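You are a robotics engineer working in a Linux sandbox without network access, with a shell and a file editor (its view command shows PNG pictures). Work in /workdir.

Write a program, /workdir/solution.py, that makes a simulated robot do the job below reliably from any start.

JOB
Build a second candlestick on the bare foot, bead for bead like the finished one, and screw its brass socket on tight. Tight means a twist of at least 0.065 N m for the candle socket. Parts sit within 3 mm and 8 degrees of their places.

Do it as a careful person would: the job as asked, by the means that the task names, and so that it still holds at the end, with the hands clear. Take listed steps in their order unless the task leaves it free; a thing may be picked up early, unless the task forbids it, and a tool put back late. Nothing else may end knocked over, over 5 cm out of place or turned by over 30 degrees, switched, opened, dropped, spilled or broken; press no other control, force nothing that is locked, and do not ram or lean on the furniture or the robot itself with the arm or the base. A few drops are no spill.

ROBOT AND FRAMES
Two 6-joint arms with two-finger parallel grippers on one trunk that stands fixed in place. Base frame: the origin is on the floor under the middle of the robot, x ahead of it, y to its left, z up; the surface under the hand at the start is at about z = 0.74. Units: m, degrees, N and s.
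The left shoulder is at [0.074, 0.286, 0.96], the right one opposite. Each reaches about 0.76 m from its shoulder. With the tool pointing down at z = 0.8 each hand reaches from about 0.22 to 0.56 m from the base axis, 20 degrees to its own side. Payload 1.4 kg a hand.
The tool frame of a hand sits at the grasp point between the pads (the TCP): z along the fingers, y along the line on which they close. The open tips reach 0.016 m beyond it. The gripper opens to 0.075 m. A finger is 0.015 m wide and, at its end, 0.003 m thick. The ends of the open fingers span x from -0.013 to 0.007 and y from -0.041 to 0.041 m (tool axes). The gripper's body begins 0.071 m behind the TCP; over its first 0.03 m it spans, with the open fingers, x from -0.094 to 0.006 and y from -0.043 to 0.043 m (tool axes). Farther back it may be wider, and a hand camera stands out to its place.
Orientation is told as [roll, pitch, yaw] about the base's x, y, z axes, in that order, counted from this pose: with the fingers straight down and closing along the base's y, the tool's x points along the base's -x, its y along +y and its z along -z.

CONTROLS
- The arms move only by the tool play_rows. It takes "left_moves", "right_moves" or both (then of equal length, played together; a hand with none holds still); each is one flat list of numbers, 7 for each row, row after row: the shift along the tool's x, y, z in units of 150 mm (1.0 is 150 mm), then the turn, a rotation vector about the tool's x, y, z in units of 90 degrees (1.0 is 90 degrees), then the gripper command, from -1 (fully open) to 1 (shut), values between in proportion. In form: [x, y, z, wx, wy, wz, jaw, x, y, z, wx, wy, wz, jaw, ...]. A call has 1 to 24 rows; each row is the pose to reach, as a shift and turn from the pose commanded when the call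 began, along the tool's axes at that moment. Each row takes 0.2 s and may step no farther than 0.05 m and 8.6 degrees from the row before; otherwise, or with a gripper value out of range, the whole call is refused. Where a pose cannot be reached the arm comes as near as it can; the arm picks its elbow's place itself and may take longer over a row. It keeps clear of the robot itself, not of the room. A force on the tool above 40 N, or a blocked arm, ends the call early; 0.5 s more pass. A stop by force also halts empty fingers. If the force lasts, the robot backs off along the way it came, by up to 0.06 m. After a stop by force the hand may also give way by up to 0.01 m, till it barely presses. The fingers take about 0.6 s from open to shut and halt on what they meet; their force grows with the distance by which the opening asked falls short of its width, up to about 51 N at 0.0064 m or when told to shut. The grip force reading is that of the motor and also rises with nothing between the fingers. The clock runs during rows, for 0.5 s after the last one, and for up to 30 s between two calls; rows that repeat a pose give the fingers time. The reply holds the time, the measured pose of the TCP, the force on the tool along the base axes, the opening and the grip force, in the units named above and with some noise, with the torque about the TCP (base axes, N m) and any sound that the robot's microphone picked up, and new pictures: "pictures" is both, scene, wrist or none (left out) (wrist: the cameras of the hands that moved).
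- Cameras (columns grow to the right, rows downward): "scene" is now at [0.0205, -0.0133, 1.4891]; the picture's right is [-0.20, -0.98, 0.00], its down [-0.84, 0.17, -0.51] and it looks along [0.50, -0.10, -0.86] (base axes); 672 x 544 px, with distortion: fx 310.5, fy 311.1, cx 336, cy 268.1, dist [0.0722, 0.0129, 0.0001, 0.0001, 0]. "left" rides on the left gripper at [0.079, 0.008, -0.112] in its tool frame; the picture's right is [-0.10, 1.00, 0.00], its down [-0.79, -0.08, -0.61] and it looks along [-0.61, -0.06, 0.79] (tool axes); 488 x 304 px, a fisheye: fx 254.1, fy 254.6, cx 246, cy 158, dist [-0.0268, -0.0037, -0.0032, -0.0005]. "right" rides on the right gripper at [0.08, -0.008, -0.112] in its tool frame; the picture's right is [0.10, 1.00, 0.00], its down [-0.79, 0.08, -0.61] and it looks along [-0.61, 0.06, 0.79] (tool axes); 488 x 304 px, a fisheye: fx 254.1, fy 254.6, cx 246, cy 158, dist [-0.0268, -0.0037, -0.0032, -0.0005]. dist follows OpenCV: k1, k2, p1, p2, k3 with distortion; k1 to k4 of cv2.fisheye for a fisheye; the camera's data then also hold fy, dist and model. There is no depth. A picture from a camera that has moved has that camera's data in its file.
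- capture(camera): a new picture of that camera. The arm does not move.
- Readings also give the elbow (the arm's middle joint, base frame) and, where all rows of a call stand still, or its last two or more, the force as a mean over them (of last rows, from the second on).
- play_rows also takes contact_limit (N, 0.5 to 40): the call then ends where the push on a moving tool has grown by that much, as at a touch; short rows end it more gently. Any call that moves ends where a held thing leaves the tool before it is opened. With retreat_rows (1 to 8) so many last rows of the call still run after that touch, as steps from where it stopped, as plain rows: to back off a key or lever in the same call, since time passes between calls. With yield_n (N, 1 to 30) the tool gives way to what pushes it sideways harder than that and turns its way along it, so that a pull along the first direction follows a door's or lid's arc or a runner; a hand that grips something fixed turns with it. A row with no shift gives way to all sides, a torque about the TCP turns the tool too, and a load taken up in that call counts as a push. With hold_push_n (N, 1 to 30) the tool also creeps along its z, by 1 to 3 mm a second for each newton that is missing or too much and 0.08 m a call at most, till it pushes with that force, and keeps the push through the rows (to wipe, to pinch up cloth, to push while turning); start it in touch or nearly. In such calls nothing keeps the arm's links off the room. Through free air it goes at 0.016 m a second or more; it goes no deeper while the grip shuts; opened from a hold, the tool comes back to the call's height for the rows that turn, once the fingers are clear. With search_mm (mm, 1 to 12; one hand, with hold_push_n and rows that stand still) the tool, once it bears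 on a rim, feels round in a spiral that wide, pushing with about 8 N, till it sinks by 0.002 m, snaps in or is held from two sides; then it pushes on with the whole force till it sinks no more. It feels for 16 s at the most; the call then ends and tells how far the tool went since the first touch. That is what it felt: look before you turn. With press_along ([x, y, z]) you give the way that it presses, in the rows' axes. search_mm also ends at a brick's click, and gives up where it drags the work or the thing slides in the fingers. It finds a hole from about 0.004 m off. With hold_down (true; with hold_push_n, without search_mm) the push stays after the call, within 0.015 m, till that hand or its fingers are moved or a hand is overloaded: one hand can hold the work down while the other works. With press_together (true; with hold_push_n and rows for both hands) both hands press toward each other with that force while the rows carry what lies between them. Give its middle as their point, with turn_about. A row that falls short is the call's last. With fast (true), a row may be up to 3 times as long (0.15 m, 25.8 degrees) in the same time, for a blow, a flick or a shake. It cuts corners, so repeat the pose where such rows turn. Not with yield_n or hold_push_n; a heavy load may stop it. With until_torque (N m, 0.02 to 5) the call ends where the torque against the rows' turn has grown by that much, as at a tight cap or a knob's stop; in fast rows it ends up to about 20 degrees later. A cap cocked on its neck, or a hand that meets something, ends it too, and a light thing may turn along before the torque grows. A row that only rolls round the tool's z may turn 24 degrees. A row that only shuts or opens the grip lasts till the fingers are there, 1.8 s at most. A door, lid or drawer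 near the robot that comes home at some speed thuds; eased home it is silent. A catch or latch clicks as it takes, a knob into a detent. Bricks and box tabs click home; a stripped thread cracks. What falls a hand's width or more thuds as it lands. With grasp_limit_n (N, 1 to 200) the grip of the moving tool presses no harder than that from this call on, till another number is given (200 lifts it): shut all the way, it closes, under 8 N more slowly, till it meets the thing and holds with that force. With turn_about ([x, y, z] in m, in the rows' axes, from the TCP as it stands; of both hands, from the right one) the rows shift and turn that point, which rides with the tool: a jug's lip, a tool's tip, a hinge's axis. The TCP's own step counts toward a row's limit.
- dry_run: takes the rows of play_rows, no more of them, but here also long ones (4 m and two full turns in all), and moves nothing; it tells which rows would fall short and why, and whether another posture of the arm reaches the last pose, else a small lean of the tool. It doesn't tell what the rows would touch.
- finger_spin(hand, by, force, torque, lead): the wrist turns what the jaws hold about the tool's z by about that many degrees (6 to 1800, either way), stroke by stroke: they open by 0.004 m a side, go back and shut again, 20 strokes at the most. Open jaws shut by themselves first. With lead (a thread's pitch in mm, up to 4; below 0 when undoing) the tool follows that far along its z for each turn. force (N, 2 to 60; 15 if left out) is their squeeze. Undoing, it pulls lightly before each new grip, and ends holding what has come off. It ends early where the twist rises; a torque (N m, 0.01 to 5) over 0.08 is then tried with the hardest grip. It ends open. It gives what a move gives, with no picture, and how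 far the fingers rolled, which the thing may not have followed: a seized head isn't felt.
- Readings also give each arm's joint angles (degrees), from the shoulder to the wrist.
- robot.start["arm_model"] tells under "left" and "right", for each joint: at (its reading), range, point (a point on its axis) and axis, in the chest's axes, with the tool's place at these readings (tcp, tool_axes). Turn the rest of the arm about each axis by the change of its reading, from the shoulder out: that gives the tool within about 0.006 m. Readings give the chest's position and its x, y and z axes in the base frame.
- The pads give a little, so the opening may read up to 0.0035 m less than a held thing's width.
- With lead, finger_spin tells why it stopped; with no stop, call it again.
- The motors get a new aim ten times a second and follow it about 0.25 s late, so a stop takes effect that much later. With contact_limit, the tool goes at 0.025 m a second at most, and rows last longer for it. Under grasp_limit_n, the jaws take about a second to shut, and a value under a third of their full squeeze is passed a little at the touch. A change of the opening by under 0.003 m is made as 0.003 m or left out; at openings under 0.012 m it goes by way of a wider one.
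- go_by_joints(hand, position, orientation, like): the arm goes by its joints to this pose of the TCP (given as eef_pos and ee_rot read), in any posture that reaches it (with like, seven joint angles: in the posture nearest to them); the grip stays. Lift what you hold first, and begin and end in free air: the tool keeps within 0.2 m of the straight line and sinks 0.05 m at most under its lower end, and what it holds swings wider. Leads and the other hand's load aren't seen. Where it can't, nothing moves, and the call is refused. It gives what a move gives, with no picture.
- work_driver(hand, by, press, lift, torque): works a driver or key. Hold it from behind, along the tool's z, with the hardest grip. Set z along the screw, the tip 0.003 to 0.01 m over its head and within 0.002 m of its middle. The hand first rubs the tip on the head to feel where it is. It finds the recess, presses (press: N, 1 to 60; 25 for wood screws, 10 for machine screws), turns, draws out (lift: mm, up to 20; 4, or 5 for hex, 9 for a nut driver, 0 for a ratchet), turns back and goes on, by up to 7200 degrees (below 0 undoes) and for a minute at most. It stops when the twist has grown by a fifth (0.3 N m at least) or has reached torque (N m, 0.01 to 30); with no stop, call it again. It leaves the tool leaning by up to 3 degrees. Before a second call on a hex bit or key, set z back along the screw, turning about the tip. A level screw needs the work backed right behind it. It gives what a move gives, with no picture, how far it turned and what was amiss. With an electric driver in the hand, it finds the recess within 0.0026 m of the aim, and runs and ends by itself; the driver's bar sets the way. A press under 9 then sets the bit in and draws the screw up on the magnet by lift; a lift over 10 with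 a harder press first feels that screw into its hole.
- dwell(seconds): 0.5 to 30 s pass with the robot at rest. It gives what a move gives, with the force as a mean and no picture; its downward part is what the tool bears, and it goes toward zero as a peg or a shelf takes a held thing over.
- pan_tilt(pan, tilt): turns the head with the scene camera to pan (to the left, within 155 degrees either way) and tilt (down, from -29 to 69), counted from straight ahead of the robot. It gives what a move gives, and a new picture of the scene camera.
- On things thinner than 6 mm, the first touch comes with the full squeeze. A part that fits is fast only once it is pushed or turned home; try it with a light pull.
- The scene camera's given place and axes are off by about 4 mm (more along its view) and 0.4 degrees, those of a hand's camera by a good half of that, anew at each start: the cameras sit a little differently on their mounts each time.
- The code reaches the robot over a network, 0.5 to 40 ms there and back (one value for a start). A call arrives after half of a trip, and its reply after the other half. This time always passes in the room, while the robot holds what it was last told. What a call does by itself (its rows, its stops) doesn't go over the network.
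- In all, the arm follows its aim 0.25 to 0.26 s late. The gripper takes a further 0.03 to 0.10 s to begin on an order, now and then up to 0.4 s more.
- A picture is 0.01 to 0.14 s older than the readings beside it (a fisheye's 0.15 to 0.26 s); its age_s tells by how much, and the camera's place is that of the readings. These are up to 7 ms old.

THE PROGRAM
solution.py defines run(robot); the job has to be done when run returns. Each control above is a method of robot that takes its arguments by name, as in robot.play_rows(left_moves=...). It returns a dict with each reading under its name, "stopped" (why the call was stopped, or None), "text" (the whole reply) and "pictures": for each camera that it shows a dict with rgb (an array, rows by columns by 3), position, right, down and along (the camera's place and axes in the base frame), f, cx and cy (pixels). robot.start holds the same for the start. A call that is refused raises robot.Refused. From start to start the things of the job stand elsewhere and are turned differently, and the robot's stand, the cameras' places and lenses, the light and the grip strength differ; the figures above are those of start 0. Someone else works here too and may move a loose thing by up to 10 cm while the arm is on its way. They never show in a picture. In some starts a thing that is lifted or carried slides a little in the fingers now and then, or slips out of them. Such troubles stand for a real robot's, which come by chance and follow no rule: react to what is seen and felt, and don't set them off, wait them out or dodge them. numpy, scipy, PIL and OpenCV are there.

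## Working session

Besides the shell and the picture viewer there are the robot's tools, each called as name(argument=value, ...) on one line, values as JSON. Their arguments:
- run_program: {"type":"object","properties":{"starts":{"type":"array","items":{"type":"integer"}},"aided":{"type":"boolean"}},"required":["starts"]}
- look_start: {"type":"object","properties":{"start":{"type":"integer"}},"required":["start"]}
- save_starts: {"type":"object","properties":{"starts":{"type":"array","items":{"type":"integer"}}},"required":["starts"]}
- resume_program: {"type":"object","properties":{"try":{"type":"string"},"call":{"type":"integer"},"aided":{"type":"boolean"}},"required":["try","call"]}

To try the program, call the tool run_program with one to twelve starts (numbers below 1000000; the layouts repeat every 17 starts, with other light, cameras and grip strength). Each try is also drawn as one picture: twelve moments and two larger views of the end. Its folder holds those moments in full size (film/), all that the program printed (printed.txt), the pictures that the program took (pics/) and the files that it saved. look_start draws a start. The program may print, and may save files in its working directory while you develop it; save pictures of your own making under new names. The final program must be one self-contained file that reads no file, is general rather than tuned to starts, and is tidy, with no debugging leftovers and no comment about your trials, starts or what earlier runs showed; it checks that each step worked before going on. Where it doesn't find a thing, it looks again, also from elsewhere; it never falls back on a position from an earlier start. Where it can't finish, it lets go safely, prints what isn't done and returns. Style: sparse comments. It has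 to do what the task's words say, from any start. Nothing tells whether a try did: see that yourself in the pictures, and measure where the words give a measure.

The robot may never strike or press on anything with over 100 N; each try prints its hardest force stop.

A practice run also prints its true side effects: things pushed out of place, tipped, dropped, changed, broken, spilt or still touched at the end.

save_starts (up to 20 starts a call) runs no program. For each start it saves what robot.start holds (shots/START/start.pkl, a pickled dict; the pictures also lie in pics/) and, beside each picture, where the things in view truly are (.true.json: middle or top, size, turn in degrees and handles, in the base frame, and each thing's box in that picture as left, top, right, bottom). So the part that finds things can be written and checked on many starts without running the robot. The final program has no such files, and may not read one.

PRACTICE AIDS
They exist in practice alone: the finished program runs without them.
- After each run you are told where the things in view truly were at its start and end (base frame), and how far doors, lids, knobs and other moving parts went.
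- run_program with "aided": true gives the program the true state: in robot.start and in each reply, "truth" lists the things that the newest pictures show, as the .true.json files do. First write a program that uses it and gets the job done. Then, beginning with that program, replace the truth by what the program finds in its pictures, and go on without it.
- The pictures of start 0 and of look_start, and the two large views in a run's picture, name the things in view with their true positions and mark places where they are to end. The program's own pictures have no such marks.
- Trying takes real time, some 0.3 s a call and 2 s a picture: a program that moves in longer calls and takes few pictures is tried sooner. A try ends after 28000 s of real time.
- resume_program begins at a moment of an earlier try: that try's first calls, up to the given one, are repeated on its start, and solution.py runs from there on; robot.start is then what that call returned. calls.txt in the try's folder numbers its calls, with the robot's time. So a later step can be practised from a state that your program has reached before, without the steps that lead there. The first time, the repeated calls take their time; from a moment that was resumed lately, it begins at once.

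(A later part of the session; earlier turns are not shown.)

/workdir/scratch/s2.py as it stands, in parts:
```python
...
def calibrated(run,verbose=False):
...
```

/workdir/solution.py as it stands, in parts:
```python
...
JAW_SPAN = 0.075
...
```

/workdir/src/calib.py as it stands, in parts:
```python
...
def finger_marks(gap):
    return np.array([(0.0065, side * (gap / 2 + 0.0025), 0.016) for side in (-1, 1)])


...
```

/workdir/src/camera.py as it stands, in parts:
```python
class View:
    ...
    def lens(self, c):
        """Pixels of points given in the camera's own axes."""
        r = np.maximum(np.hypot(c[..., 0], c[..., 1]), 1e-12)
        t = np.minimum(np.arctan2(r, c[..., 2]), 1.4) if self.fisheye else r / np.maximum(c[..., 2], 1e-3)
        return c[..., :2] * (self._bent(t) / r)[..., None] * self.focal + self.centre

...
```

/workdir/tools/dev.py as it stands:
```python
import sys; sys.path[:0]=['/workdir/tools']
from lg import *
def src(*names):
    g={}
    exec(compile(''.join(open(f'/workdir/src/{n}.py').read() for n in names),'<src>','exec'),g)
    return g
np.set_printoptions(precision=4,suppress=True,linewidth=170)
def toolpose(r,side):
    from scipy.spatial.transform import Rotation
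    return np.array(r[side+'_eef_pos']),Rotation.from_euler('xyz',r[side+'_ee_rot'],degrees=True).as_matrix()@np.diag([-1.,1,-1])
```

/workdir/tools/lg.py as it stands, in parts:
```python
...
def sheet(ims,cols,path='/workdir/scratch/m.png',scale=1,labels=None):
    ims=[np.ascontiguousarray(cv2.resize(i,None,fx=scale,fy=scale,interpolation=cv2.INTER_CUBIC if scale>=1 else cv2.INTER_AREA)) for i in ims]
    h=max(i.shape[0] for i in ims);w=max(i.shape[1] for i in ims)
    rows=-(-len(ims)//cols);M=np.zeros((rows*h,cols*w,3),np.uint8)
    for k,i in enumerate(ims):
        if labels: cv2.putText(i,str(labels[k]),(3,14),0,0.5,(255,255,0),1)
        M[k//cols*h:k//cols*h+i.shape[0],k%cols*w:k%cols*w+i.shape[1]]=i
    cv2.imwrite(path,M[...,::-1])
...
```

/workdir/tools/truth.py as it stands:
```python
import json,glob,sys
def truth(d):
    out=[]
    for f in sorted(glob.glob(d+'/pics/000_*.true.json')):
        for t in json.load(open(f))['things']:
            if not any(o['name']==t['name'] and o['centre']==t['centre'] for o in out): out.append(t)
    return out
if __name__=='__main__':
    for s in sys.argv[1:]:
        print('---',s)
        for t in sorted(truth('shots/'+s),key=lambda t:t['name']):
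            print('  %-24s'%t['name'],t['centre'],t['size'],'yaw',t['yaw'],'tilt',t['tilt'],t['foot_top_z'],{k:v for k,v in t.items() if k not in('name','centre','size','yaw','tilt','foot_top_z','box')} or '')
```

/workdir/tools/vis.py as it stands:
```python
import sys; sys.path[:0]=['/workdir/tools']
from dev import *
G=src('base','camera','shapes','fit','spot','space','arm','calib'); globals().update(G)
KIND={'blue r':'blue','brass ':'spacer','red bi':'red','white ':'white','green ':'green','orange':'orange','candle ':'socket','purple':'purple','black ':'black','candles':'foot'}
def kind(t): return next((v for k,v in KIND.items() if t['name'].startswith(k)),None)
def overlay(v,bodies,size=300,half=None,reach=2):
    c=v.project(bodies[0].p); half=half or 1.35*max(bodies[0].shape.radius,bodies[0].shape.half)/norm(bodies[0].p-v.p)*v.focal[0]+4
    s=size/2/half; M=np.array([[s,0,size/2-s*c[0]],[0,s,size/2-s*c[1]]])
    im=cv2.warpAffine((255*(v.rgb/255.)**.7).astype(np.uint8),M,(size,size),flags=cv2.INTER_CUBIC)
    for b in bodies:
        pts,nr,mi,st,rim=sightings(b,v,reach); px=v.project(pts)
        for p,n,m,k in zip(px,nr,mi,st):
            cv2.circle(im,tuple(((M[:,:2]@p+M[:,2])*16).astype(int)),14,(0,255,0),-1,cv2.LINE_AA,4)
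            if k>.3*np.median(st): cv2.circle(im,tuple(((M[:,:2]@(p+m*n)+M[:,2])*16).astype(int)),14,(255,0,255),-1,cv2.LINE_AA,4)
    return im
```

```bash
cd /workdir && cat src/arm.py src/calib.py src/rec.py scratch/s2.py
```

```text
class Arm:
    """Moves one arm in joint space and makes up for the dead band that friction gives each joint."""

    def __init__(self, robot, side):
        self.robot, self.side = robot, side
        self.plain, self.kin = Kinematics(robot.start, side), Kinematics(robot.start, side)
        self.band = np.array([[0.42, 1.3, 0.65, 1.15, 1.0, 0.7], [-0.42, -1.6, -1.0, -1.15, -1.0, -0.7]])
        self.jaw, self.gap = -1.0, JAW_SPAN
        self.read(robot.start)
        self.aim = self.q.copy()
        self.lens = View(robot.start['pictures'][side])
        p, R = self.plain.pose(self.q)
        self.mount = R.T @ (self.lens.p - p), R.T @ self.lens.R
        self.gains = 1.0
        self.set_errors(np.zeros(18))

    def set_errors(self, errors):
        """Those of Kinematics, then the shift (mm) and turn (degrees) of the camera on its mount."""
        self.errors = errors
        self.kin.set_errors(errors[:12])
        self.eye, self.eye_axes = self.mount[0] + errors[12:15] / 1000, self.mount[1] @ rot(np.radians(errors[15:]))

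    def camera(self, q):
        p, R = self.kin.pose(q)
        return p + R @ self.eye, R @ self.eye_axes

    def pixels(self, q, points):
        """Where points (poses, n, 3) show in the hand's camera at the poses q."""
        p, R = self.camera(q)
        return self.lens.lens((points - p[:, None]) @ R)

    def hulls(self, gap):
        return [hull_of(self.lens.lens((block - self.eye) @ self.eye_axes)) for block in hand_blocks(gap)]

    def look(self):
        view = View(self.play(self.aim[None], pictures='wrist')['pictures'][self.side], self.gains)
        view.arm, view.q, view.gap = self, self.q, self.width
        return self.place(view)

    def place(self, view):
        view.p, view.R = self.camera(view.q)
        view.covered = self.hulls(view.gap)
        return view

    def read(self, reply):
        p = np.array(reply[self.side + '_eef_pos'], float)
        R = Rotation.from_euler('xyz', reply[self.side + '_ee_rot'], degrees=True).as_matrix() @ FINGERS_DOWN
        q = np.delete(np.array(reply[self.side + '_joint angles'], float), 2)
        p0, R0 = self.plain.pose(q)
        weight = np.array([1e4] * 3 + [500] * 3)
        lhs = np.vstack([self.plain.jacobian(q) * weight[:, None], 15 * np.eye(6)])
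        rhs = np.concatenate([np.concatenate([p - p0, rotvec(R @ R0.T)]) * weight, np.zeros(6)])
        self.q = q + np.linalg.lstsq(lhs, rhs, rcond=None)[0]
        self.width = reply[self.side + '_grip_width']
        self.reply = reply
        return reply

    def take_aim(self):
        """Makes the commanded pose a known one again."""
        if 'left_eef_pos' not in self.reply:
            self.read(self.robot.dwell(seconds=0.5))
        q = np.clip(self.q, self.kin.limits[:, 0] + 1, self.kin.limits[:, 1] - 1)
        p, R = self.plain.pose(q)
        rpy = Rotation.from_matrix(R @ FINGERS_DOWN).as_euler('xyz', degrees=True)
        self.read(self.robot.go_by_joints(hand=self.side, position=p.tolist(), orientation=rpy.tolist(),
                                          like=np.insert(q, 2, 0).tolist()))
        self.aim = q

    def play(self, aims, jaws=None, **options):
        aims = np.clip(aims, self.kin.limits[:, 0] + 0.3, self.kin.limits[:, 1] - 0.3)
        jaws = np.broadcast_to(self.jaw if jaws is None else jaws, len(aims))
        for first in range(0, len(aims), 24):
            part = slice(first, first + 24)
            (p0, R0), (p, R) = self.plain.pose(self.aim), self.plain.pose(aims[part])
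            rows = np.column_stack([(p - p0) @ R0 / 0.15, rotvec(R0.T @ R) / (math.pi / 2), jaws[part]])
            reply = self.read(self.robot.play_rows(**{self.side + '_moves': rows.ravel().tolist()}, **options))
            self.aim, self.jaw = aims[part][-1], float(jaws[part][-1])
            if reply['stopped'] or 'out of reach' in reply['text']:
                self.take_aim()
                raise Trouble('the %s arm was stopped: %s' % (self.side, reply['stopped'] or 'out of reach'))
        return reply

    def follow(self, way, speed=0.025, rest=2, **options):
        """Goes through joint waypoints at up to speed metres a row, easing in and out."""
        way = np.array(way)
        dense = np.vstack([way[:1]] + [between(a, b, 0.002)[1:] for a, b in zip(way, way[1:])])
        p, R = self.kin.pose(dense)
        turn = np.degrees(norm(rotvec(R[1:] @ R[:-1].transpose(0, 2, 1))))
        rows = np.maximum.reduce([norm(np.diff(p, axis=0)) / speed, turn / min(5.5, speed * 300),
                                  np.abs(np.diff(dense, axis=0)).max(1) / 7])
        clock = np.concatenate([[0], np.cumsum(rows + 1e-9)])
        count = int(clock[-1]) + 3
        pace = np.minimum(np.minimum(np.arange(1, count + 1), np.arange(count, 0, -1)), 3.0)
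        ticks = np.cumsum(pace) / pace.sum() * clock[-1]
        path = np.stack([np.interp(ticks, clock, joint) for joint in dense.T], 1)
        lead, held, aims = self.aim - self.q, self.q.copy(), []
        for q in path:
            moving = np.abs(q - held) > 0.06
            wanted = np.where(moving, np.where(q > held, *self.band), lead)
            held = np.where(moving, q, held)
            while np.abs(wanted - lead).sum() > 2.5:
                lead = lead + (wanted - lead) * 2.5 / np.abs(wanted - lead).sum()
                aims.append((aims[-1] - before if aims else self.q) + lead)
                before = lead
            lead = before = wanted
            aims.append(held + lead)
        return self.play(np.array(aims + aims[-1:] * rest), **options)

    def settle(self, goal, slack=0.15, tries=6):
        """Works each joint to within slack degrees of the goal and leaves it at rest in its dead band."""
        extra = np.zeros(6)
        for attempt in range(tries):
            miss, before = goal - self.q, self.q
            off = np.abs(miss) > slack
            if not off.any():
                break
            way = np.where(miss > 0, 0, 1)
            push = self.band[way, np.arange(6)] + np.sign(miss) * extra
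            aim = np.where(off, goal + push, self.q + self.band.mean(0))
            self.play(np.array([(self.aim + aim) / 2, aim, aim]))
            slid = off & (np.abs(self.q - before) > 0.07)
            extra = np.where(off & ~slid, extra + 0.12, 0)
            self.band[way[slid], slid] += 0.6 * ((aim - self.q)[slid] - self.band[way[slid], slid])
        return attempt

    def grip(self, gap, rows=3, **options):
        self.gap = gap
        return self.play(np.array([self.aim] * rows), 1 - 2 * gap / JAW_SPAN, **options)

    def line(self, p, R=None, start=None):
        """Joint waypoints along a straight line of the TCP, or None if it leaves the arm's reach."""
        p0, R0 = self.kin.pose(self.q if start is None else start)
        turn = np.zeros(3) if R is None else rotvec(R @ R0.T)
        count = 2 + int(norm(p - p0) / 0.008 + norm(turn) / 0.08)
        way = [self.kin.solve(p0 + (p - p0) * t, rot(turn * t) @ R0) for t in np.linspace(0, 1, count)]
        return [q for q, _ in way] if min(margin for _, margin in way[1:]) > 0 else None


# how far off the joint readings (degrees), the arm's root (mm, degrees) and the camera's mount (mm, degrees) tend to be
ARM_DOUBT = np.array([2.5] * 6 + [8.0] * 3 + [0.8] * 3 + [2.5, 1.3, 3.0] + [0.3] * 3)


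def in_sight(arm, pixels, gap, margin):
    flat = pixels.reshape(-1, 2)
    free = arm.lens.shows(flat, margin)
    for hull in arm.hulls(gap):
        free &= depth_inside(hull, flat) < -margin
    return free.reshape(pixels.shape[:-1])


def telling_poses(arm, marks, room, count):
    """Poses from which the marks tell the most about the arm's errors, in a short order."""
    rng = np.random.default_rng(1)
    poses = []
    while len(poses) < 800:
        mark = marks[rng.integers(len(marks))]
        R = tool_axes(arm.kin.bearing(mark) + rng.uniform(-85, 85), rng.uniform(-25, 40), rng.uniform(-25, 25))
        ray = R @ arm.eye_axes @ unit([rng.uniform(-0.5, 0.5), rng.uniform(-0.5, 0), 1])
        q, margin = arm.kin.solve(mark - ray * rng.uniform(0.19, 0.36) - R @ arm.eye, R)
        poses += [q] if margin > 8 else []
    poses = np.array(poses)
    poses = poses[room(poses) > 0.025]
    errors, pixels = arm.errors, arm.pixels(poses, marks[None])
    worth = in_sight(arm, pixels, JAW_SPAN, 25) & (norm(marks - arm.camera(poses)[0][:, None]) < 0.45)
    slopes = []
    for step in np.diag(ARM_DOUBT) / 100:
        arm.set_errors(errors + step)
        slopes.append(100 * (arm.pixels(poses, marks[None]) - pixels) * worth[..., None])
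    arm.set_errors(errors)
    slopes = np.stack(slopes, -1).reshape(len(poses), -1, 18)
    gains, known, chosen = slopes.transpose(0, 2, 1) @ slopes, np.eye(18), []
    for _ in range(min(count, len(poses))):
        chosen.append(int(np.argmax(np.linalg.slogdet(known + gains)[1])))
        known = known + gains[chosen[-1]]
        gains[chosen[-1]] = 0
    order = [arm.q]
    while chosen:
        nearest = min(chosen, key=lambda i: norm((poses[i] - order[-1]) * JOINT_LEVER))
        chosen.remove(nearest)
        order.append(poses[nearest])
    return order[1:]


def finger_marks(gap):
    return np.array([(0.0065, side * (gap / 2 + 0.0025), 0.016) for side in (-1, 1)])


def find_fingertips(arm, views):
    """Pixels of the two open fingertips, from pictures with changing backgrounds."""
    grey = np.median([view.light.max(2) / np.median(view.light.max(2)[:120]) for view in views], 0).astype(np.float32)
    steps, found = np.arange(-24, 24, 0.2), []
    for tip in finger_marks(views[0].gap):
        guess, behind = arm.lens.lens((np.array([tip, tip * [1, 1.05, 0]]) - arm.mount[0]) @ arm.mount[1])
        way = unit(guess - behind)
        at = np.float32(guess + steps[:, None, None] * way + steps[None, :, None] * way[::-1] * [1, -1])
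        patch = cv2.remap(grey, at[..., 0], at[..., 1], cv2.INTER_CUBIC)
        dark = patch < (np.percentile(patch[:30], 10) + np.median(patch[170:])) / 2
        labels = cv2.connectedComponents(dark.astype(np.uint8))[1]
        rows, columns = np.nonzero(labels == np.bincount(labels[:10][dark[:10]]).argmax())
        end = int(np.sort(rows)[-12])
        middle = columns[(rows > end - 30) & (rows < end - 8)].mean()
        found.append(guess + steps[end] * way + np.interp(middle, np.arange(len(steps)), steps) * way[::-1] * [1, -1])
    return np.array(found)


def solve_errors(arms, scene, marks, heights, sights):
    """Fits the arms' errors, the scene camera's place and the marks' places to the directions in which these were seen.

    sights holds (view, index of the mark, direction in the camera's axes); heights are those the marks should have.
    """
    groups = []
    for arm in arms + [None]:
        own = [sight for sight in sights if getattr(sight[0], 'arm', None) is arm]
        groups.append((np.array([view.q for view, _, _ in own]) if arm else None,
                       np.array([i for _, i, _ in own], int), np.array([way for _, _, way in own]).reshape(-1, 3)))
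    doubt = np.concatenate([ARM_DOUBT] * len(arms) + [[5, 5, 6, 0.4, 0.4, 0.4], np.full(marks.size, 30)])
    first = 18 * len(arms)

    def unpack(x):
        x = x * doubt
        for k, arm in enumerate(arms):
            arm.set_errors(x[18 * k:18 * k + 18])
        scene.p, scene.R = scene.given[0] + x[first:first + 3] / 1000, scene.given[1] @ rot(np.radians(x[first + 3:first + 6]))
        return marks + x[first + 6:].reshape(-1, 3) / 1000

    def misses(x):
        points, parts = unpack(x), []
        for arm, (q, index, ways) in zip(arms + [None], groups):
            if len(index):
                p, R = arm.camera(q) if arm else (scene.p, scene.R)
                parts.append((unit(((points[index] - p)[:, None] @ R)[:, 0]) - ways)[:, :2].ravel() / (0.002 if arm else 0.003))
        parts += [(arm.lens.lens((finger_marks(JAW_SPAN) - arm.eye) @ arm.eye_axes) - arm.tips).ravel() / 0.35 for arm in arms]
        return np.concatenate(parts + [(points[:, 2] - heights) / 0.0008])

    x = np.zeros(len(doubt))
    for scale in (100, 20, 8, 4, 2.5, 2, 2):
        miss = misses(x)
        slopes = np.stack([(misses(x + step) - miss) / 1e-3 for step in np.eye(len(x)) * 1e-3], 1)
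        for _ in range(3):
            weight = 1 / (1 + ((miss if _ == 0 else miss + slopes @ step) / scale) ** 2)
            step = -np.linalg.solve(slopes.T * weight @ slopes + np.eye(len(x)), slopes.T @ (weight * miss) + x)
        x = x + step
    return unpack(x), float(np.percentile(np.abs(misses(x)), 70))


import pickle, time
class Rec:
    def __init__(self, robot):
        self._r, self.start, self.Refused, self.log = robot, robot.start, robot.Refused, [('start', {}, robot.start, '')]
        self.tag = ''
    def __getattr__(self, name):
        f = getattr(self._r, name)
        def call(**kw):
            r = f(**kw)
            self.log.append((name, dict(kw), r, self.tag))
            return r
        return call
    def save(self):
        pickle.dump(self.log, open('log.pkl', 'wb'))

def run(robot):
    np.set_printoptions(precision=2, suppress=True, linewidth=170)
    r = Rec(robot)
    try:
        experiment(r)
    finally:
        r.save()

def truth_posts(truth, skip=()):
    posts = []
    for t in truth:
        x, y, z = t['centre']
        if t['name'] in skip or 'board' in t['name']: continue
        if t['name'] == 'candlestick foot': posts += [(x, y, 0.775, 0.048, 0.01), (x, y, 0.92, 0.004, 0.03)]
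        elif t['name'] == 'finished candlestick': posts += [(x, y, 0.775, 0.048, 0.01), (x, y, 0.95, 0.021, 0.03)]
        else: posts.append((x, y, t['foot_top_z'][1], t['size'][0] / 2, 0.008))
    return posts
import sys,glob,time; sys.path.insert(0,'/workdir/tools')
from vis import *
from truth import truth
np.set_printoptions(precision=1,linewidth=200)
class R0:
    def __init__(s,st): s.start=st
def calibrated(run,verbose=False):
    L=load(run); r=[r for n,kw,r,t in L if t=='scene'][0]; pic=r['pictures']['scene']; t0=time.time()
    v=View(pic,white_balance([View(pic)])); v.given=(v.p,v.R); desk=Desk(v); S=stands(v,desk)
    known=[Body('foot',p+[0,0,.079]) for p in S]+[Body('stack',S[0]+[0,0,.079])]
    F=loose_things(v,known,.004,desk); F=[f for f in F if f[0]!='socket']; marks=np.array([f[1] for f in F])
    arms=[Arm(R0(L[0][2]),s) for s in('left','right')]; views=[]
    for a in arms:
        own=[]
        for n,kw,r,t in L:
            if t=='tour' and a.side in r['pictures']:
                a.read(r); w=View(r['pictures'][a.side]); w.arm,w.q,w.gap=a,a.q,a.width; own.append(a.place(w)); w.truth=r['truth']
        g=white_balance(own); [w.balance(g) for w in own]; a.tips=find_fingertips(a,own); views+=own
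    heights=np.array([desk.level(f[1])+SHAPES[f[0]].half for f in F])
    for grow,near in((.015,.045),(.004,.012)):
        sights=[(v,i,f[2]) for i,f in enumerate(F)]
        for w in views:
            for k,p,way,whole in loose_things(w.arm.place(w),known,grow,desk):
                d=[norm(m-p) if f[0]==k else 1 for f,m in zip(F,marks)]
                if whole and min(d)<near: sights.append((w,int(np.argmin(d)),way))
        marks,err=solve_errors(arms,v,marks,heights,sights)
        desk=Desk(v); S=stands(v,desk); known=[Body('foot',p+[0,0,.079]) for p in S]+[Body('stack',S[0]+[0,0,.079])]
    [w.arm.place(w) for w in views]
    if verbose:
        T=truth('shots/%d'%(int(run.split('start')[1])%17))
        E=np.array([min(((m-t['centre'])*1000 for t in T if kind(t)==f[0]),key=norm) for f,m in zip(F,marks)])
        print(run[9:],len(sights),'res %.2f'%err,'mean',E.mean(0),'sd',E.std(0),'%.1fs'%(time.time()-t0),*[a.errors[12:15] for a in arms],arms[0].errors[:12])
    return arms,v,desk,views,F,marks,known
if __name__=='__main__':
    M=[[a.errors for a in calibrated(d[5:],True)[0]] for d in sorted(glob.glob('runs/013_*'))]
    print(np.mean(M,(0,1)));print(np.std(M,(0,1)))
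```

```bash
cd /workdir; cat tools/vis.py tools/lg.py tools/truth.py tools/pics.py; ls runs shots scratch tools
```

```text
import sys; sys.path[:0]=['/workdir/tools']
from dev import *
G=src('base','camera','shapes','fit','spot','space','arm','calib'); globals().update(G)
KIND={'blue r':'blue','brass ':'spacer','red bi':'red','white ':'white','green ':'green','orange':'orange','candle ':'socket','purple':'purple','black ':'black','candles':'foot'}
def kind(t): return next((v for k,v in KIND.items() if t['name'].startswith(k)),None)
def overlay(v,bodies,size=300,half=None,reach=2):
    c=v.project(bodies[0].p); half=half or 1.35*max(bodies[0].shape.radius,bodies[0].shape.half)/norm(bodies[0].p-v.p)*v.focal[0]+4
    s=size/2/half; M=np.array([[s,0,size/2-s*c[0]],[0,s,size/2-s*c[1]]])
    im=cv2.warpAffine((255*(v.rgb/255.)**.7).astype(np.uint8),M,(size,size),flags=cv2.INTER_CUBIC)
    for b in bodies:
        pts,nr,mi,st,rim=sightings(b,v,reach); px=v.project(pts)
        for p,n,m,k in zip(px,nr,mi,st):
            cv2.circle(im,tuple(((M[:,:2]@p+M[:,2])*16).astype(int)),14,(0,255,0),-1,cv2.LINE_AA,4)
            if k>.3*np.median(st): cv2.circle(im,tuple(((M[:,:2]@(p+m*n)+M[:,2])*16).astype(int)),14,(255,0,255),-1,cv2.LINE_AA,4)
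    return im
import pickle,sys,numpy as np,cv2
def load(run): return pickle.load(open(f'/workdir/runs/{run}/log.pkl','rb'))
def extra(text):
    return [l for l in text.split('\n') if not l.startswith(('time:','left_','right_','chest','head pan'))]
def sheet(ims,cols,path='/workdir/scratch/m.png',scale=1,labels=None):
    ims=[np.ascontiguousarray(cv2.resize(i,None,fx=scale,fy=scale,interpolation=cv2.INTER_CUBIC if scale>=1 else cv2.INTER_AREA)) for i in ims]
    h=max(i.shape[0] for i in ims);w=max(i.shape[1] for i in ims)
    rows=-(-len(ims)//cols);M=np.zeros((rows*h,cols*w,3),np.uint8)
    for k,i in enumerate(ims):
        if labels: cv2.putText(i,str(labels[k]),(3,14),0,0.5,(255,255,0),1)
        M[k//cols*h:k//cols*h+i.shape[0],k%cols*w:k%cols*w+i.shape[1]]=i
    cv2.imwrite(path,M[...,::-1])
COL=[(200,0,0),(0,130,0),(0,0,220),(200,130,0),(160,0,160),(0,150,150),(0,0,0)]
def plot(series,title='',w=560,h=260,line=True,equal=False):
    im=np.full((h,w,3),255,np.uint8)
    X=np.concatenate([np.asarray(s[0],float) for s in series]);Y=np.concatenate([np.asarray(s[1],float) for s in series])
    x0,x1,y0,y1=X.min(),X.max()+1e-9,Y.min(),Y.max()+1e-9
    fx=lambda x:int(45+(x-x0)/(x1-x0)*(w-55)); fy=lambda y:int(h-20-(y-y0)/(y1-y0)*(h-40))
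    def ticks(a,b):
        s=10**np.floor(np.log10((b-a)/4)); s*= 5 if (b-a)/s>20 else 2 if (b-a)/s>10 else 1
        return np.arange(np.ceil(a/s),b/s)*s
    for t in ticks(x0,x1): cv2.line(im,(fx(t),15),(fx(t),h-20),(225,225,225)); cv2.putText(im,'%g'%t,(fx(t)-8,h-5),0,.35,(0,0,0))
    for t in ticks(y0,y1): cv2.line(im,(45,fy(t)),(w,fy(t)),(225,225,225)); cv2.putText(im,'%.3g'%t,(2,fy(t)+3),0,.35,(0,0,0))
    for k,(x,y) in enumerate(series):
        P=[(fx(a),fy(b)) for a,b in zip(x,y)]
        if line: cv2.polylines(im,[np.array(P)],False,COL[k%7],1,cv2.LINE_AA)
        for p in P: cv2.circle(im,p,2,COL[k%7],-1)
    cv2.putText(im,title,(50,12),0,.45,(0,0,0))
    return im
import json,glob,sys
def truth(d):
    out=[]
    for f in sorted(glob.glob(d+'/pics/000_*.true.json')):
        for t in json.load(open(f))['things']:
            if not any(o['name']==t['name'] and o['centre']==t['centre'] for o in out): out.append(t)
    return out
if __name__=='__main__':
    for s in sys.argv[1:]:
        print('---',s)
        for t in sorted(truth('shots/'+s),key=lambda t:t['name']):
            print('  %-24s'%t['name'],t['centre'],t['size'],'yaw',t['yaw'],'tilt',t['tilt'],t['foot_top_z'],{k:v for k,v in t.items() if k not in('name','centre','size','yaw','tilt','foot_top_z','box')} or '')
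import sys; sys.path.insert(0,'/workdir/tools')
from dev import *
def pics(run):
    return [(i,tag,c,p,r) for i,(n,kw,r,tag) in enumerate(load(run)) for c,p in (r.get('pictures') or {}).items()]
if __name__=='__main__':
    P=[x for x in pics(sys.argv[1]) if x[2]!='scene']
    if len(sys.argv)==2: print([(i,t[:12],c[0]) for i,t,c,_,_ in P]); sys.exit()
    want=[int(a) for a in sys.argv[2].split(',')]; P=[x for x in P if x[0] in want]
    if len(sys.argv)>3:
        x0,y0,x1,y1,sc,cols=map(int,sys.argv[3].split(','))
    else: x0,y0,x1,y1,sc,cols=0,0,488,304,1,3
    sheet([p['rgb'][y0:y1,x0:x1] for _,_,_,p,_ in P],cols,scale=sc,labels=[f'{i} {t}' for i,t,_,_,_ in P])
runs:
002_start1
004_start1
005_start1
005_start2
006_start1
006_start2
007_start2
008_start24
008_start4
009_start4
010_start4
011_start4
012_start4
013_start102
013_start103
013_start104
013_start105
013_start107
013_start110
013_start113
013_start114
013_start116

scratch:
c1.py
e1.py
e2.py
e3.py
e4.py
e5.py
e6.py
e7.py
e8.py
head.py
log.pkl
m.png
s1.py
s2.py
t1.py
t2.py
t3.py
t4.py
v1.py
v2.py
v3.py
v4.py

shots:
0
1
10
11
12
13
14
15
16
17
18
2
29
3
4
5
6
7
8
9

tools:
cal.py
close.py
dev.py
kin0.py
kin1.py
lg.py
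mock.py
mont.py
pics.py
pnp.py
truth.py
vis.py
```

```bash
cd /workdir && cat scratch/e7.py scratch/e8.py; cat tools/mock.py
```

```text
def experiment(robot):
    arms = L, Rt = [Arm(robot, 'left'), Arm(robot, 'right')]
    offs = [np.array([0,3.2,-2.5,2.75,3.1,-4]), np.array([-1.85,1.2,-1.9,2.3,-2.85,-3.5])]
    out = open('notes.txt', 'w')
    def say(*a): print(*a, file=out, flush=True)
    for a, s, off in zip(arms, (1, -1), offs):
        a.take_aim(); a.set_offset(off)
        a.park = a.kin.solve(np.array([0.22, s * 0.48, 1.0]), tool_axes(s * 30, 10))[0]
        a.follow([a.q, a.park])
    T = {}
    def look(tag='', cams=()):
        robot.tag = tag
        seen = list(robot.capture(camera='scene')['truth'])
        for c in cams: seen += robot.capture(camera=c)['truth']
        robot.tag = ''
        for t in seen:
            n = t['name']
            if 'spacer' in n:
                old = [k for k in T if 'spacer' in k]
                d = [norm(np.array(T[k]['centre']) - t['centre']) for k in old]
                if len(old) < 2 and (not d or min(d) > .01): n += str(len(old))
                else:
                    n = old[int(np.argmin(d))]
                    if min(d) > .01 and 'spacer' in look.held: n = look.held
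            T[n] = t
    look.held = ''
    def st(n): t = T[n]; return '%s %s tilt %s yaw %s' % (n[:8], t['centre'], t['tilt'], t['yaw'])
    def room(a, skip=(), load=None, gap=None):
        o = arms[1 - arms.index(a)]
        c, r = arm_balls(o.kin, o.q, o.gap)
        obs = Obstacles([p[:4] + (min(p[4], .015),) for p in truth_posts([t for k, t in T.items() if k not in skip])], (c[0], r), 0.745)
        return lambda q: obs.room(*arm_balls(a.kin, q, a.gap if gap is None else gap, load))
    def travel(a, q, **k):
        way = find_way(a.kin, a.q, q, room(a, **k))
        if way is None: raise Trouble('no way')
        a.follow(way)
    def az(a, p): return math.degrees(math.atan2(p[1] - a.kin.root[1], p[0] - a.kin.root[0]))
    def glide(a, p, R=None, speed=0.008, settle=True):
        way = a.line(p, R); a.follow(way, speed)
        if settle: a.settle(way[-1], 0.15, 4)
    def observer(o, a, c):
        rng = np.random.default_rng(0); best = None; rm = room(o)
        Ra = a.kin.pose(a.q)[1]
        for i in range(4000):
            R = tool_axes(az(o, c) + rng.uniform(-80, 80), rng.uniform(10, 80))
            d = rng.uniform(0.09, 0.22)
            ray = unit(np.array([-0.61, 0, 0.79]) + rng.uniform(0.0, 0.45) * np.array([0.79, 0, 0.61]) + [0, rng.uniform(-0.8, 0.8), 0])
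            p = c - R @ (ray * d + [0.08, 0, -0.112])
            cost = d + 0.15 * abs((R @ ray)[2]) + 0.1 * abs(abs((R @ ray) @ Ra[:, 1]) - .85)
            if best and cost > best[0]: continue
            q, m = o.kin.solve(p, R)
            if m < 5 or rm(q[None])[0] < 0.02: continue
            best = (cost, q, d, R @ ray)
        say('observer', best)
        return best[1]

    def more(r): return [l for l in r['text'].split('\n') if not l.startswith(('time', 'left', 'right', 'chest', 'head'))]
    def carry(a, p, R, step=0.04):
        p0, R0 = a.kin.pose(a.q); n = 1 + int(norm(p - p0) / step); turn = rotvec(R @ R0.T)
        for t in list(np.linspace(0, 1, n + 1)[1:]) + [1, 1]:
            goal = a.kin.solve(p0 + (p - p0) * t, rot(turn * t) @ R0)[0]
            aim = a.aim + (goal - a.q) * 0.9
            a.play(np.array([a.aim + (aim - a.aim) * u for u in (.15, .4, .65, .85, 1, 1)]))
            say('  carry', (a.kin.pose(a.q)[0] - a.kin.pose(goal)[0]) * 1000, a.aim - a.q)
    look()
    a = Rt; F = 'candlestick foot'
    c = np.array(T[F]['centre']); p = c + [0, 0, 0.03]; R = tool_axes(az(a, c), 30)
    a.grip(0.04)
    travel(a, a.kin.solve(p - 0.06 * R[:, 2], R)[0]); glide(a, p)
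    r = a.grip(0, rows=6, grasp_limit_n=50); look('foot held', ['right']); say('held', a.width, r['right_finger_force'], st(F))
    carry(a, p + [0, 0, 0.06], R, 0.02); look('foot up', ['right']); say('up', st(F), a.kin.pose(a.q)[0], a.reply['right_ft_force'])
    spot = np.array([0.303, -0.09, p[2] + 0.06]); R2 = tool_axes(az(a, spot), 30)
    carry(a, spot, R2); look('foot over', ['right']); say('over', st(F), a.kin.pose(a.q)[0])
    carry(a, spot - [0, 0, 0.072], R2, 0.02); look('foot down'); say('down', st(F), a.kin.pose(a.q)[0], a.reply['right_ft_force'], a.aim - a.q)
    a.play(np.array([a.aim + (a.q - a.aim) * u for u in (.3, .6, 1, 1)])); look(); say('relaxed', st(F))
    a.grip(0.04, rows=4); glide(a, a.kin.pose(a.q)[0] - 0.06 * R2[:, 2], settle=False); look(); say('free', st(F))
    name = 'candle socket'
    c = np.array(T[name]['centre']); R = tool_axes(az(a, c), 0); p = c + [0, 0, 0.013] + R @ [-0.0035, 0.0065, 0]
    a.grip(0.05); travel(a, a.kin.solve(p + [0, 0, .04], R)[0]); look('pre socket', ['right']); glide(a, p); look('at socket', ['right'])
    a.grip(0, rows=6, grasp_limit_n=20); a.gap = 0.028; say('held', a.width)
    glide(a, p + [-0.02, 0, 0.04]); look('up socket', ['right'])
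    pp, RR = a.kin.pose(a.q); rel = RR.T @ (T[name]['centre'] - pp); say('up', st(name), 'rel mm', rel * 1000)
    tip = np.array(T[F]['centre']) + [0, 0, 0.084]; h = 0.019
    R = tool_axes(az(a, tip), 0); goal = tip + [0, 0, h + 0.02] - R @ rel
    travel(a, a.kin.solve(goal, R)[0], skip=[name], load=np.array([[*rel, 0.024]]))
    for k in range(5):
        look('align socket', ['right'])
        tip = np.array(T[F]['centre']) + [0, 0, 0.084]
        miss = tip + [0, 0, h + 0.004] - T[name]['centre']; say('align', st(name), 'miss', miss * 1000)
        if k and norm(miss[:2]) < .0006: break
        glide(a, a.kin.pose(a.q)[0] + miss, R, 0.005)
    for dz in (0.003, 0.003, 0.003):
        glide(a, a.kin.pose(a.q)[0] - [0, 0, dz], R, 0.003, settle=False)
        look('down socket', ['right']); say('down', st(name), st(F), a.reply['right_ft_force'], a.aim - a.q, a.kin.pose(a.q)[0] * 1000)
    say('calls', len(robot.log))
    for by in (180, 360, 720, 720, 720):
        r = a.read(robot.finger_spin(hand='right', by=by, force=15, torque=0.07, lead=1.25)); look('spin', ['right'])
        say('spin', by, more(r), st(name), st(F), r['right_torque'], a.kin.pose(a.q)[0] * 1000, a.q, a.width, r['time'])

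def experiment(robot):
    arms = [Arm(robot, 'left'), Arm(robot, 'right')]
    for a, s in zip(arms, (1, -1)):
        a.take_aim()
        a.park = a.kin.solve(np.array([0.22, s * 0.48, 1.0]), tool_axes(s * 30, 10))[0]
        a.follow([a.q, a.park])
    robot.tag = 'scene'
    truth = robot.pan_tilt(pan=0, tilt=58)['truth']
    robot.tag = ''
    marks = np.array([t['centre'] for t in truth if 'bead' in t['name'] or 'socket' in t['name']])
    posts = [p[:4] + (p[4] + 0.012,) for p in truth_posts(truth)]
    for a in arms:
        obs = Obstacles(posts, floor=0.79)
        room = lambda q: obs.room(*arm_balls(a.kin, q, JAW_SPAN))
        for q in telling_poses(a, marks, room, 7):
            way = find_way(a.kin, a.q, q, room)
            if way is None: print('no way'); continue
            try: a.follow(way)
            except Trouble as e: print(e); continue
            robot.tag = 'tour'; a.look(); robot.tag = ''
        a.follow(find_way(a.kin, a.q, a.park, room))
    robot.tag = 'scene'; robot.capture(camera='scene')
# crude stand-in for the robot: checks row limits and follows the command with a dead band
import pickle,sys,json,math,numpy as np,runpy
sys.path.insert(0,'/workdir/tools')
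from truth import truth
from dev import src
G=src('base'); rot,rotvec,FD,Rotation=G['rot'],G['rotvec'],G['FINGERS_DOWN'],G['Rotation']
class Mock:
    class Refused(Exception): pass
    def __init__(s,n):
        s.start=pickle.load(open(f'/workdir/shots/{n}/start.pkl','rb')); s.truth=truth(f'/workdir/shots/{n}'); s.start['truth']=s.truth
        s.k={h:G['Kinematics'](s.start,h) for h in('left','right')}
        s.q={h:np.delete(s.start[h+'_joint angles'],2) for h in s.k}; s.aim={h:s.k[h].pose(s.q[h]) for h in s.k}; s.w={h:.075 for h in s.k}; s.calls=0;s.t=0
    def reply(s):
        s.calls+=1; s.t+=.5
        r=dict(s.start); r['text']='';r['time']=s.t
        for h in s.k:
            p,R=s.k[h].pose(s.q[h]); r[h+'_eef_pos']=p.round(4).tolist(); r[h+'_ee_rot']=Rotation.from_matrix(R@FD).as_euler('xyz',degrees=True).round(1).tolist()
            r[h+'_joint angles']=np.insert(s.q[h],2,0).round(1).tolist(); r[h+'_grip_width']=s.w[h]
        return r
    def to(s,h,p,R):
        q,m=s.k[h].solve(p,R); s.q[h]=np.clip(s.q[h],q-np.array([.45,1.4,.6,1.2,1.1,.7]),q+np.array([.45,1.9,1.1,1.2,1.1,.7])); s.aim[h]=(p,R)
    def go_by_joints(s,hand,position,orientation,like=None):
        s.to(hand,np.array(position),Rotation.from_euler('xyz',orientation,degrees=True).as_matrix()@FD); return s.reply()
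    def play_rows(s,**kw):
        for h in s.k:
            if h+'_moves' in kw:
                rows=np.array(kw[h+'_moves']).reshape(-1,7); assert len(rows)<=24
                p0,R0=s.aim[h]
                for r in rows:
                    p,R=p0+R0@r[:3]*.15,R0@rot(r[3:6]*math.pi/2)
                    d,a=np.linalg.norm(p-s.aim[h][0]),np.degrees(np.linalg.norm(rotvec(R@s.aim[h][1].T)))
                    if d>.05 or a>8.6 or abs(r[6])>1: raise s.Refused(f'step {d} {a}')
                    s.to(h,p,R); s.w[h]=(1-r[6])*.0375; s.t+=.2
        return s.reply()
    def dwell(s,**k): return s.reply()
    pan_tilt=capture=dwell
if __name__=='__main__':
    import os; g=runpy.run_path('/workdir/solution.py'); os.chdir('/workdir/scratch'); m=Mock(int(sys.argv[1])); g['run'](m); print('calls',m.calls,'time',m.t)
```

View /workdir/start0/pics/000_scene.png

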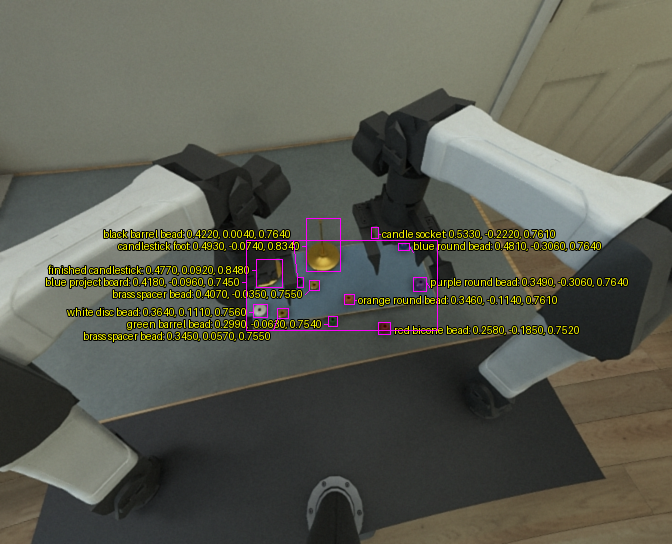

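```bash
cd /workdir && cat tools/dev.py && python3 scratch/s2.py && cat > scratch/s3.py <<'E'
import sys; sys.path.insert(0,'/workdir/scratch')
from s2 import *
D=[]
for d in sorted(glob.glob('runs/013_*')):
    arms=calibrated(d[5:])[0]
    for a in arms:
        nom=a.lens.lens((finger_marks(JAW_SPAN)-a.mount[0])@a.mount[1])
        D.append((a.tips-nom).ravel()); print(a.side[0],a.mount[0]*1000,(a.tips-nom).ravel())
D=np.array(D); print(D.mean(0),D.std(0))
E
python3 scratch/s3.py
```

```text
import sys; sys.path[:0]=['/workdir/tools']
from lg import *
def src(*names):
    g={}
    exec(compile(''.join(open(f'/workdir/src/{n}.py').read() for n in names),'<src>','exec'),g)
    return g
np.set_printoptions(precision=4,suppress=True,linewidth=170)
def toolpose(r,side):
    from scipy.spatial.transform import Rotation
    return np.array(r[side+'_eef_pos']),Rotation.from_euler('xyz',r[side+'_ee_rot'],degrees=True).as_matrix()@np.diag([-1.,1,-1])
102 70 res 0.97 mean [ 4.1 -4.3 -0.1] sd [1.  1.8 0.8] 1.2s [3.9 1.4 1.2] [ 5.6 -0.9  0.3] [-0.7  0.1  0.9 -1.3 -1.9  1.6  1.7 -0.7  4.7  0.9 -0.7  0.1]
103 58 res 0.88 mean [ 3.5 -0.6 -0.3] sd [0.9 1.8 1.3] 1.1s [0.1 3.1 6.1] [ 3.3 -2.   1.2] [-0.6 -0.6  1.1 -0.3 -1.6  0.1  5.3  2.7  2.5  0.9 -0.2  0.1]
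104 74 res 0.93 mean [ 3.9  2.5 -0.2] sd [1.9 2.1 0.7] 1.2s [ 2.5  2.1 -1.5] [-2.9 -2.9  5. ] [ 1.2 -0.1  0.3 -0.2  4.2 -4.5  7.1 -4.1  9.3  0.6  1.1 -0.1]
105 62 res 0.95 mean [ 3.  -2.9 -1. ] sd [2.  1.8 1.6] 1.2s [ 2.9  2.7 -2.9] [0.9 2.9 1. ] [ 0.6 -0.7  1.1 -3.7  0.5 -1.4 -7.2 -3.3 -6.1  0.9 -1.5 -0.1]
107 80 res 1.03 mean [ 7.2  0.2 -1. ] sd [1.4 1.7 1.5] 1.2s [ 2.3  1.  -0.8] [ 1.8  2.9 -0. ] [  0.5  -0.2   1.3  -5.9   1.7  -1.8 -13.1  -0.5   5.3   0.2  -0.4  -0. ]
110 83 res 1.15 mean [ 2.3 -4.6 -0.3] sd [1.1 1.6 1.8] 1.3s [ 1.7 -1.3 -1.7] [ 5.2  0.1 -1.1] [  0.2   0.8  -0.4  -4.2  -1.5   1.1 -13.9   3.4   4.    0.3  -0.6  -0. ]
113 90 res 1.34 mean [0.2 2.8 0.3] sd [1.5 0.7 1.2] 1.2s [-2.6 -0.   1.9] [ 9.1  0.2 -6.4] [ 0.1 -1.4  1.8  0.7  0.5  1.7  8.4 -1.   0.1  1.5 -0.7 -0. ]
114 71 res 0.96 mean [3.4 2.8 0.1] sd [2.1 1.8 1.7] 1.2s [ 4.5 -0.6  0.9] [ 3.2 -2.  -3.7] [-1.4  0.4  1.2  1.3 -2.2  6.8 10.4  3.7  3.4  0.9 -0.8  0.1]
116 87 res 0.99 mean [-1.1 -1.9 -0.2] sd [1.6 2.1 1.1] 1.4s [1.2 2.2 0.7] [ 4.8 -1.  -4. ] [-0.2 -0.3  0.2 -0.3 -1.3 -0.3 -1.6  3.4 -3.9  0.7 -0.9  0. ]
[ 0.  -0.3  1.  -1.1  0.2  0.4  2.5 -0.1  1.4  0.1 -0.5  0.   2.6  0.4 -0.2 -0.4  0.1  0. ]
[0.6 0.8 0.7 2.1 1.8 2.3 7.9 2.5 4.1 0.8 0.8 0.1 2.8 1.9 3.  0.2 0.2 0.1]
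l [  80.4    7.5 -112.8] [-0.2  6.  -6.4  5.7]
r [  79.2   -7.6 -112.1] [ 1.6  6.3 -4.3  5.9]
l [  78.5    7.9 -113.5] [-5.3  4.5 -7.9  3.6]
r [  79.8   -8.  -112.1] [ 2.5  4.2 -3.   3.7]
l [  79.     7.3 -113.2] [ 0.7  1.8 -5.1  1.6]
r [  80.    -7.5 -111.9] [ 4.  -0.2  1.3  0.8]
l [  79.6    7.5 -112.9] [-6.5  2.1 -5.8  7.3]
r [  79.8   -7.4 -112. ] [-5.6 -1.1 -8.5 -1.5]
l [  79.1    8.6 -113.2] [ 5.4  1.4 -1.9  1.3]
r [  79.6   -8.2 -111.9] [-2.   0.8 -6.   0.8]
l [  80.     7.1 -113.3] [ 2.5  1.5 -4.2  1.3]
r [  79.6   -7.4 -112. ] [ 0.9  4.6 -5.7  4.9]
l [  80.4    7.3 -113.1] [ 3.  -3.5  0.3 -3.9]
r [  79.    -7.4 -111.3] [ 8.3  4.1 -5.9  3.2]
l [  79.3    7.3 -113. ] [ 3.   5.8 -1.   5.9]
r [  79.9   -7.6 -112.2] [ 5.1  0.6 -3.7  0.9]
l [  80.2    8.3 -113. ] [ 0.6  1.5 -4.   0.8]
r [  79.3   -7.6 -112.1] [ 2.8  1.7 -5.2  1.3]
[ 1.2  2.3 -4.3  2.4] [3.8 2.6 2.5 2.8]
```

```bash
cd /workdir && cat > scratch/s3.py <<'E'
import sys; sys.path.insert(0,'/workdir/scratch')
from s2 import *
ims=[]
for d in sorted(glob.glob('runs/013_*')):
    arms,v,desk,views,*_=calibrated(d[5:])
    for a in arms:
        own=[w for w in views if w.arm is a]
        grey=np.median([w.light.max(2)/np.median(w.light.max(2)[:120]) for w in own],0)
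        nom=a.lens.lens((finger_marks(JAW_SPAN)-a.mount[0])@a.mount[1])
        for t,n in zip(a.tips,nom):
            s=3;M=np.array([[s,0,75-s*n[0]],[0,s,50-s*n[1]]])
            im=cv2.warpAffine(np.uint8(np.clip(grey*200,0,255)),M,(150,150),flags=cv2.INTER_CUBIC); im=np.dstack([im]*3).copy()
            for p,c in((t,(255,0,0)),(n,(0,255,0))): cv2.circle(im,tuple((M[:,:2]@p+M[:,2]).astype(int)),2,c,-1)
            ims.append(im)
sheet(ims,8)
E
python3 scratch/s3.py
```

```text
(no output)
```

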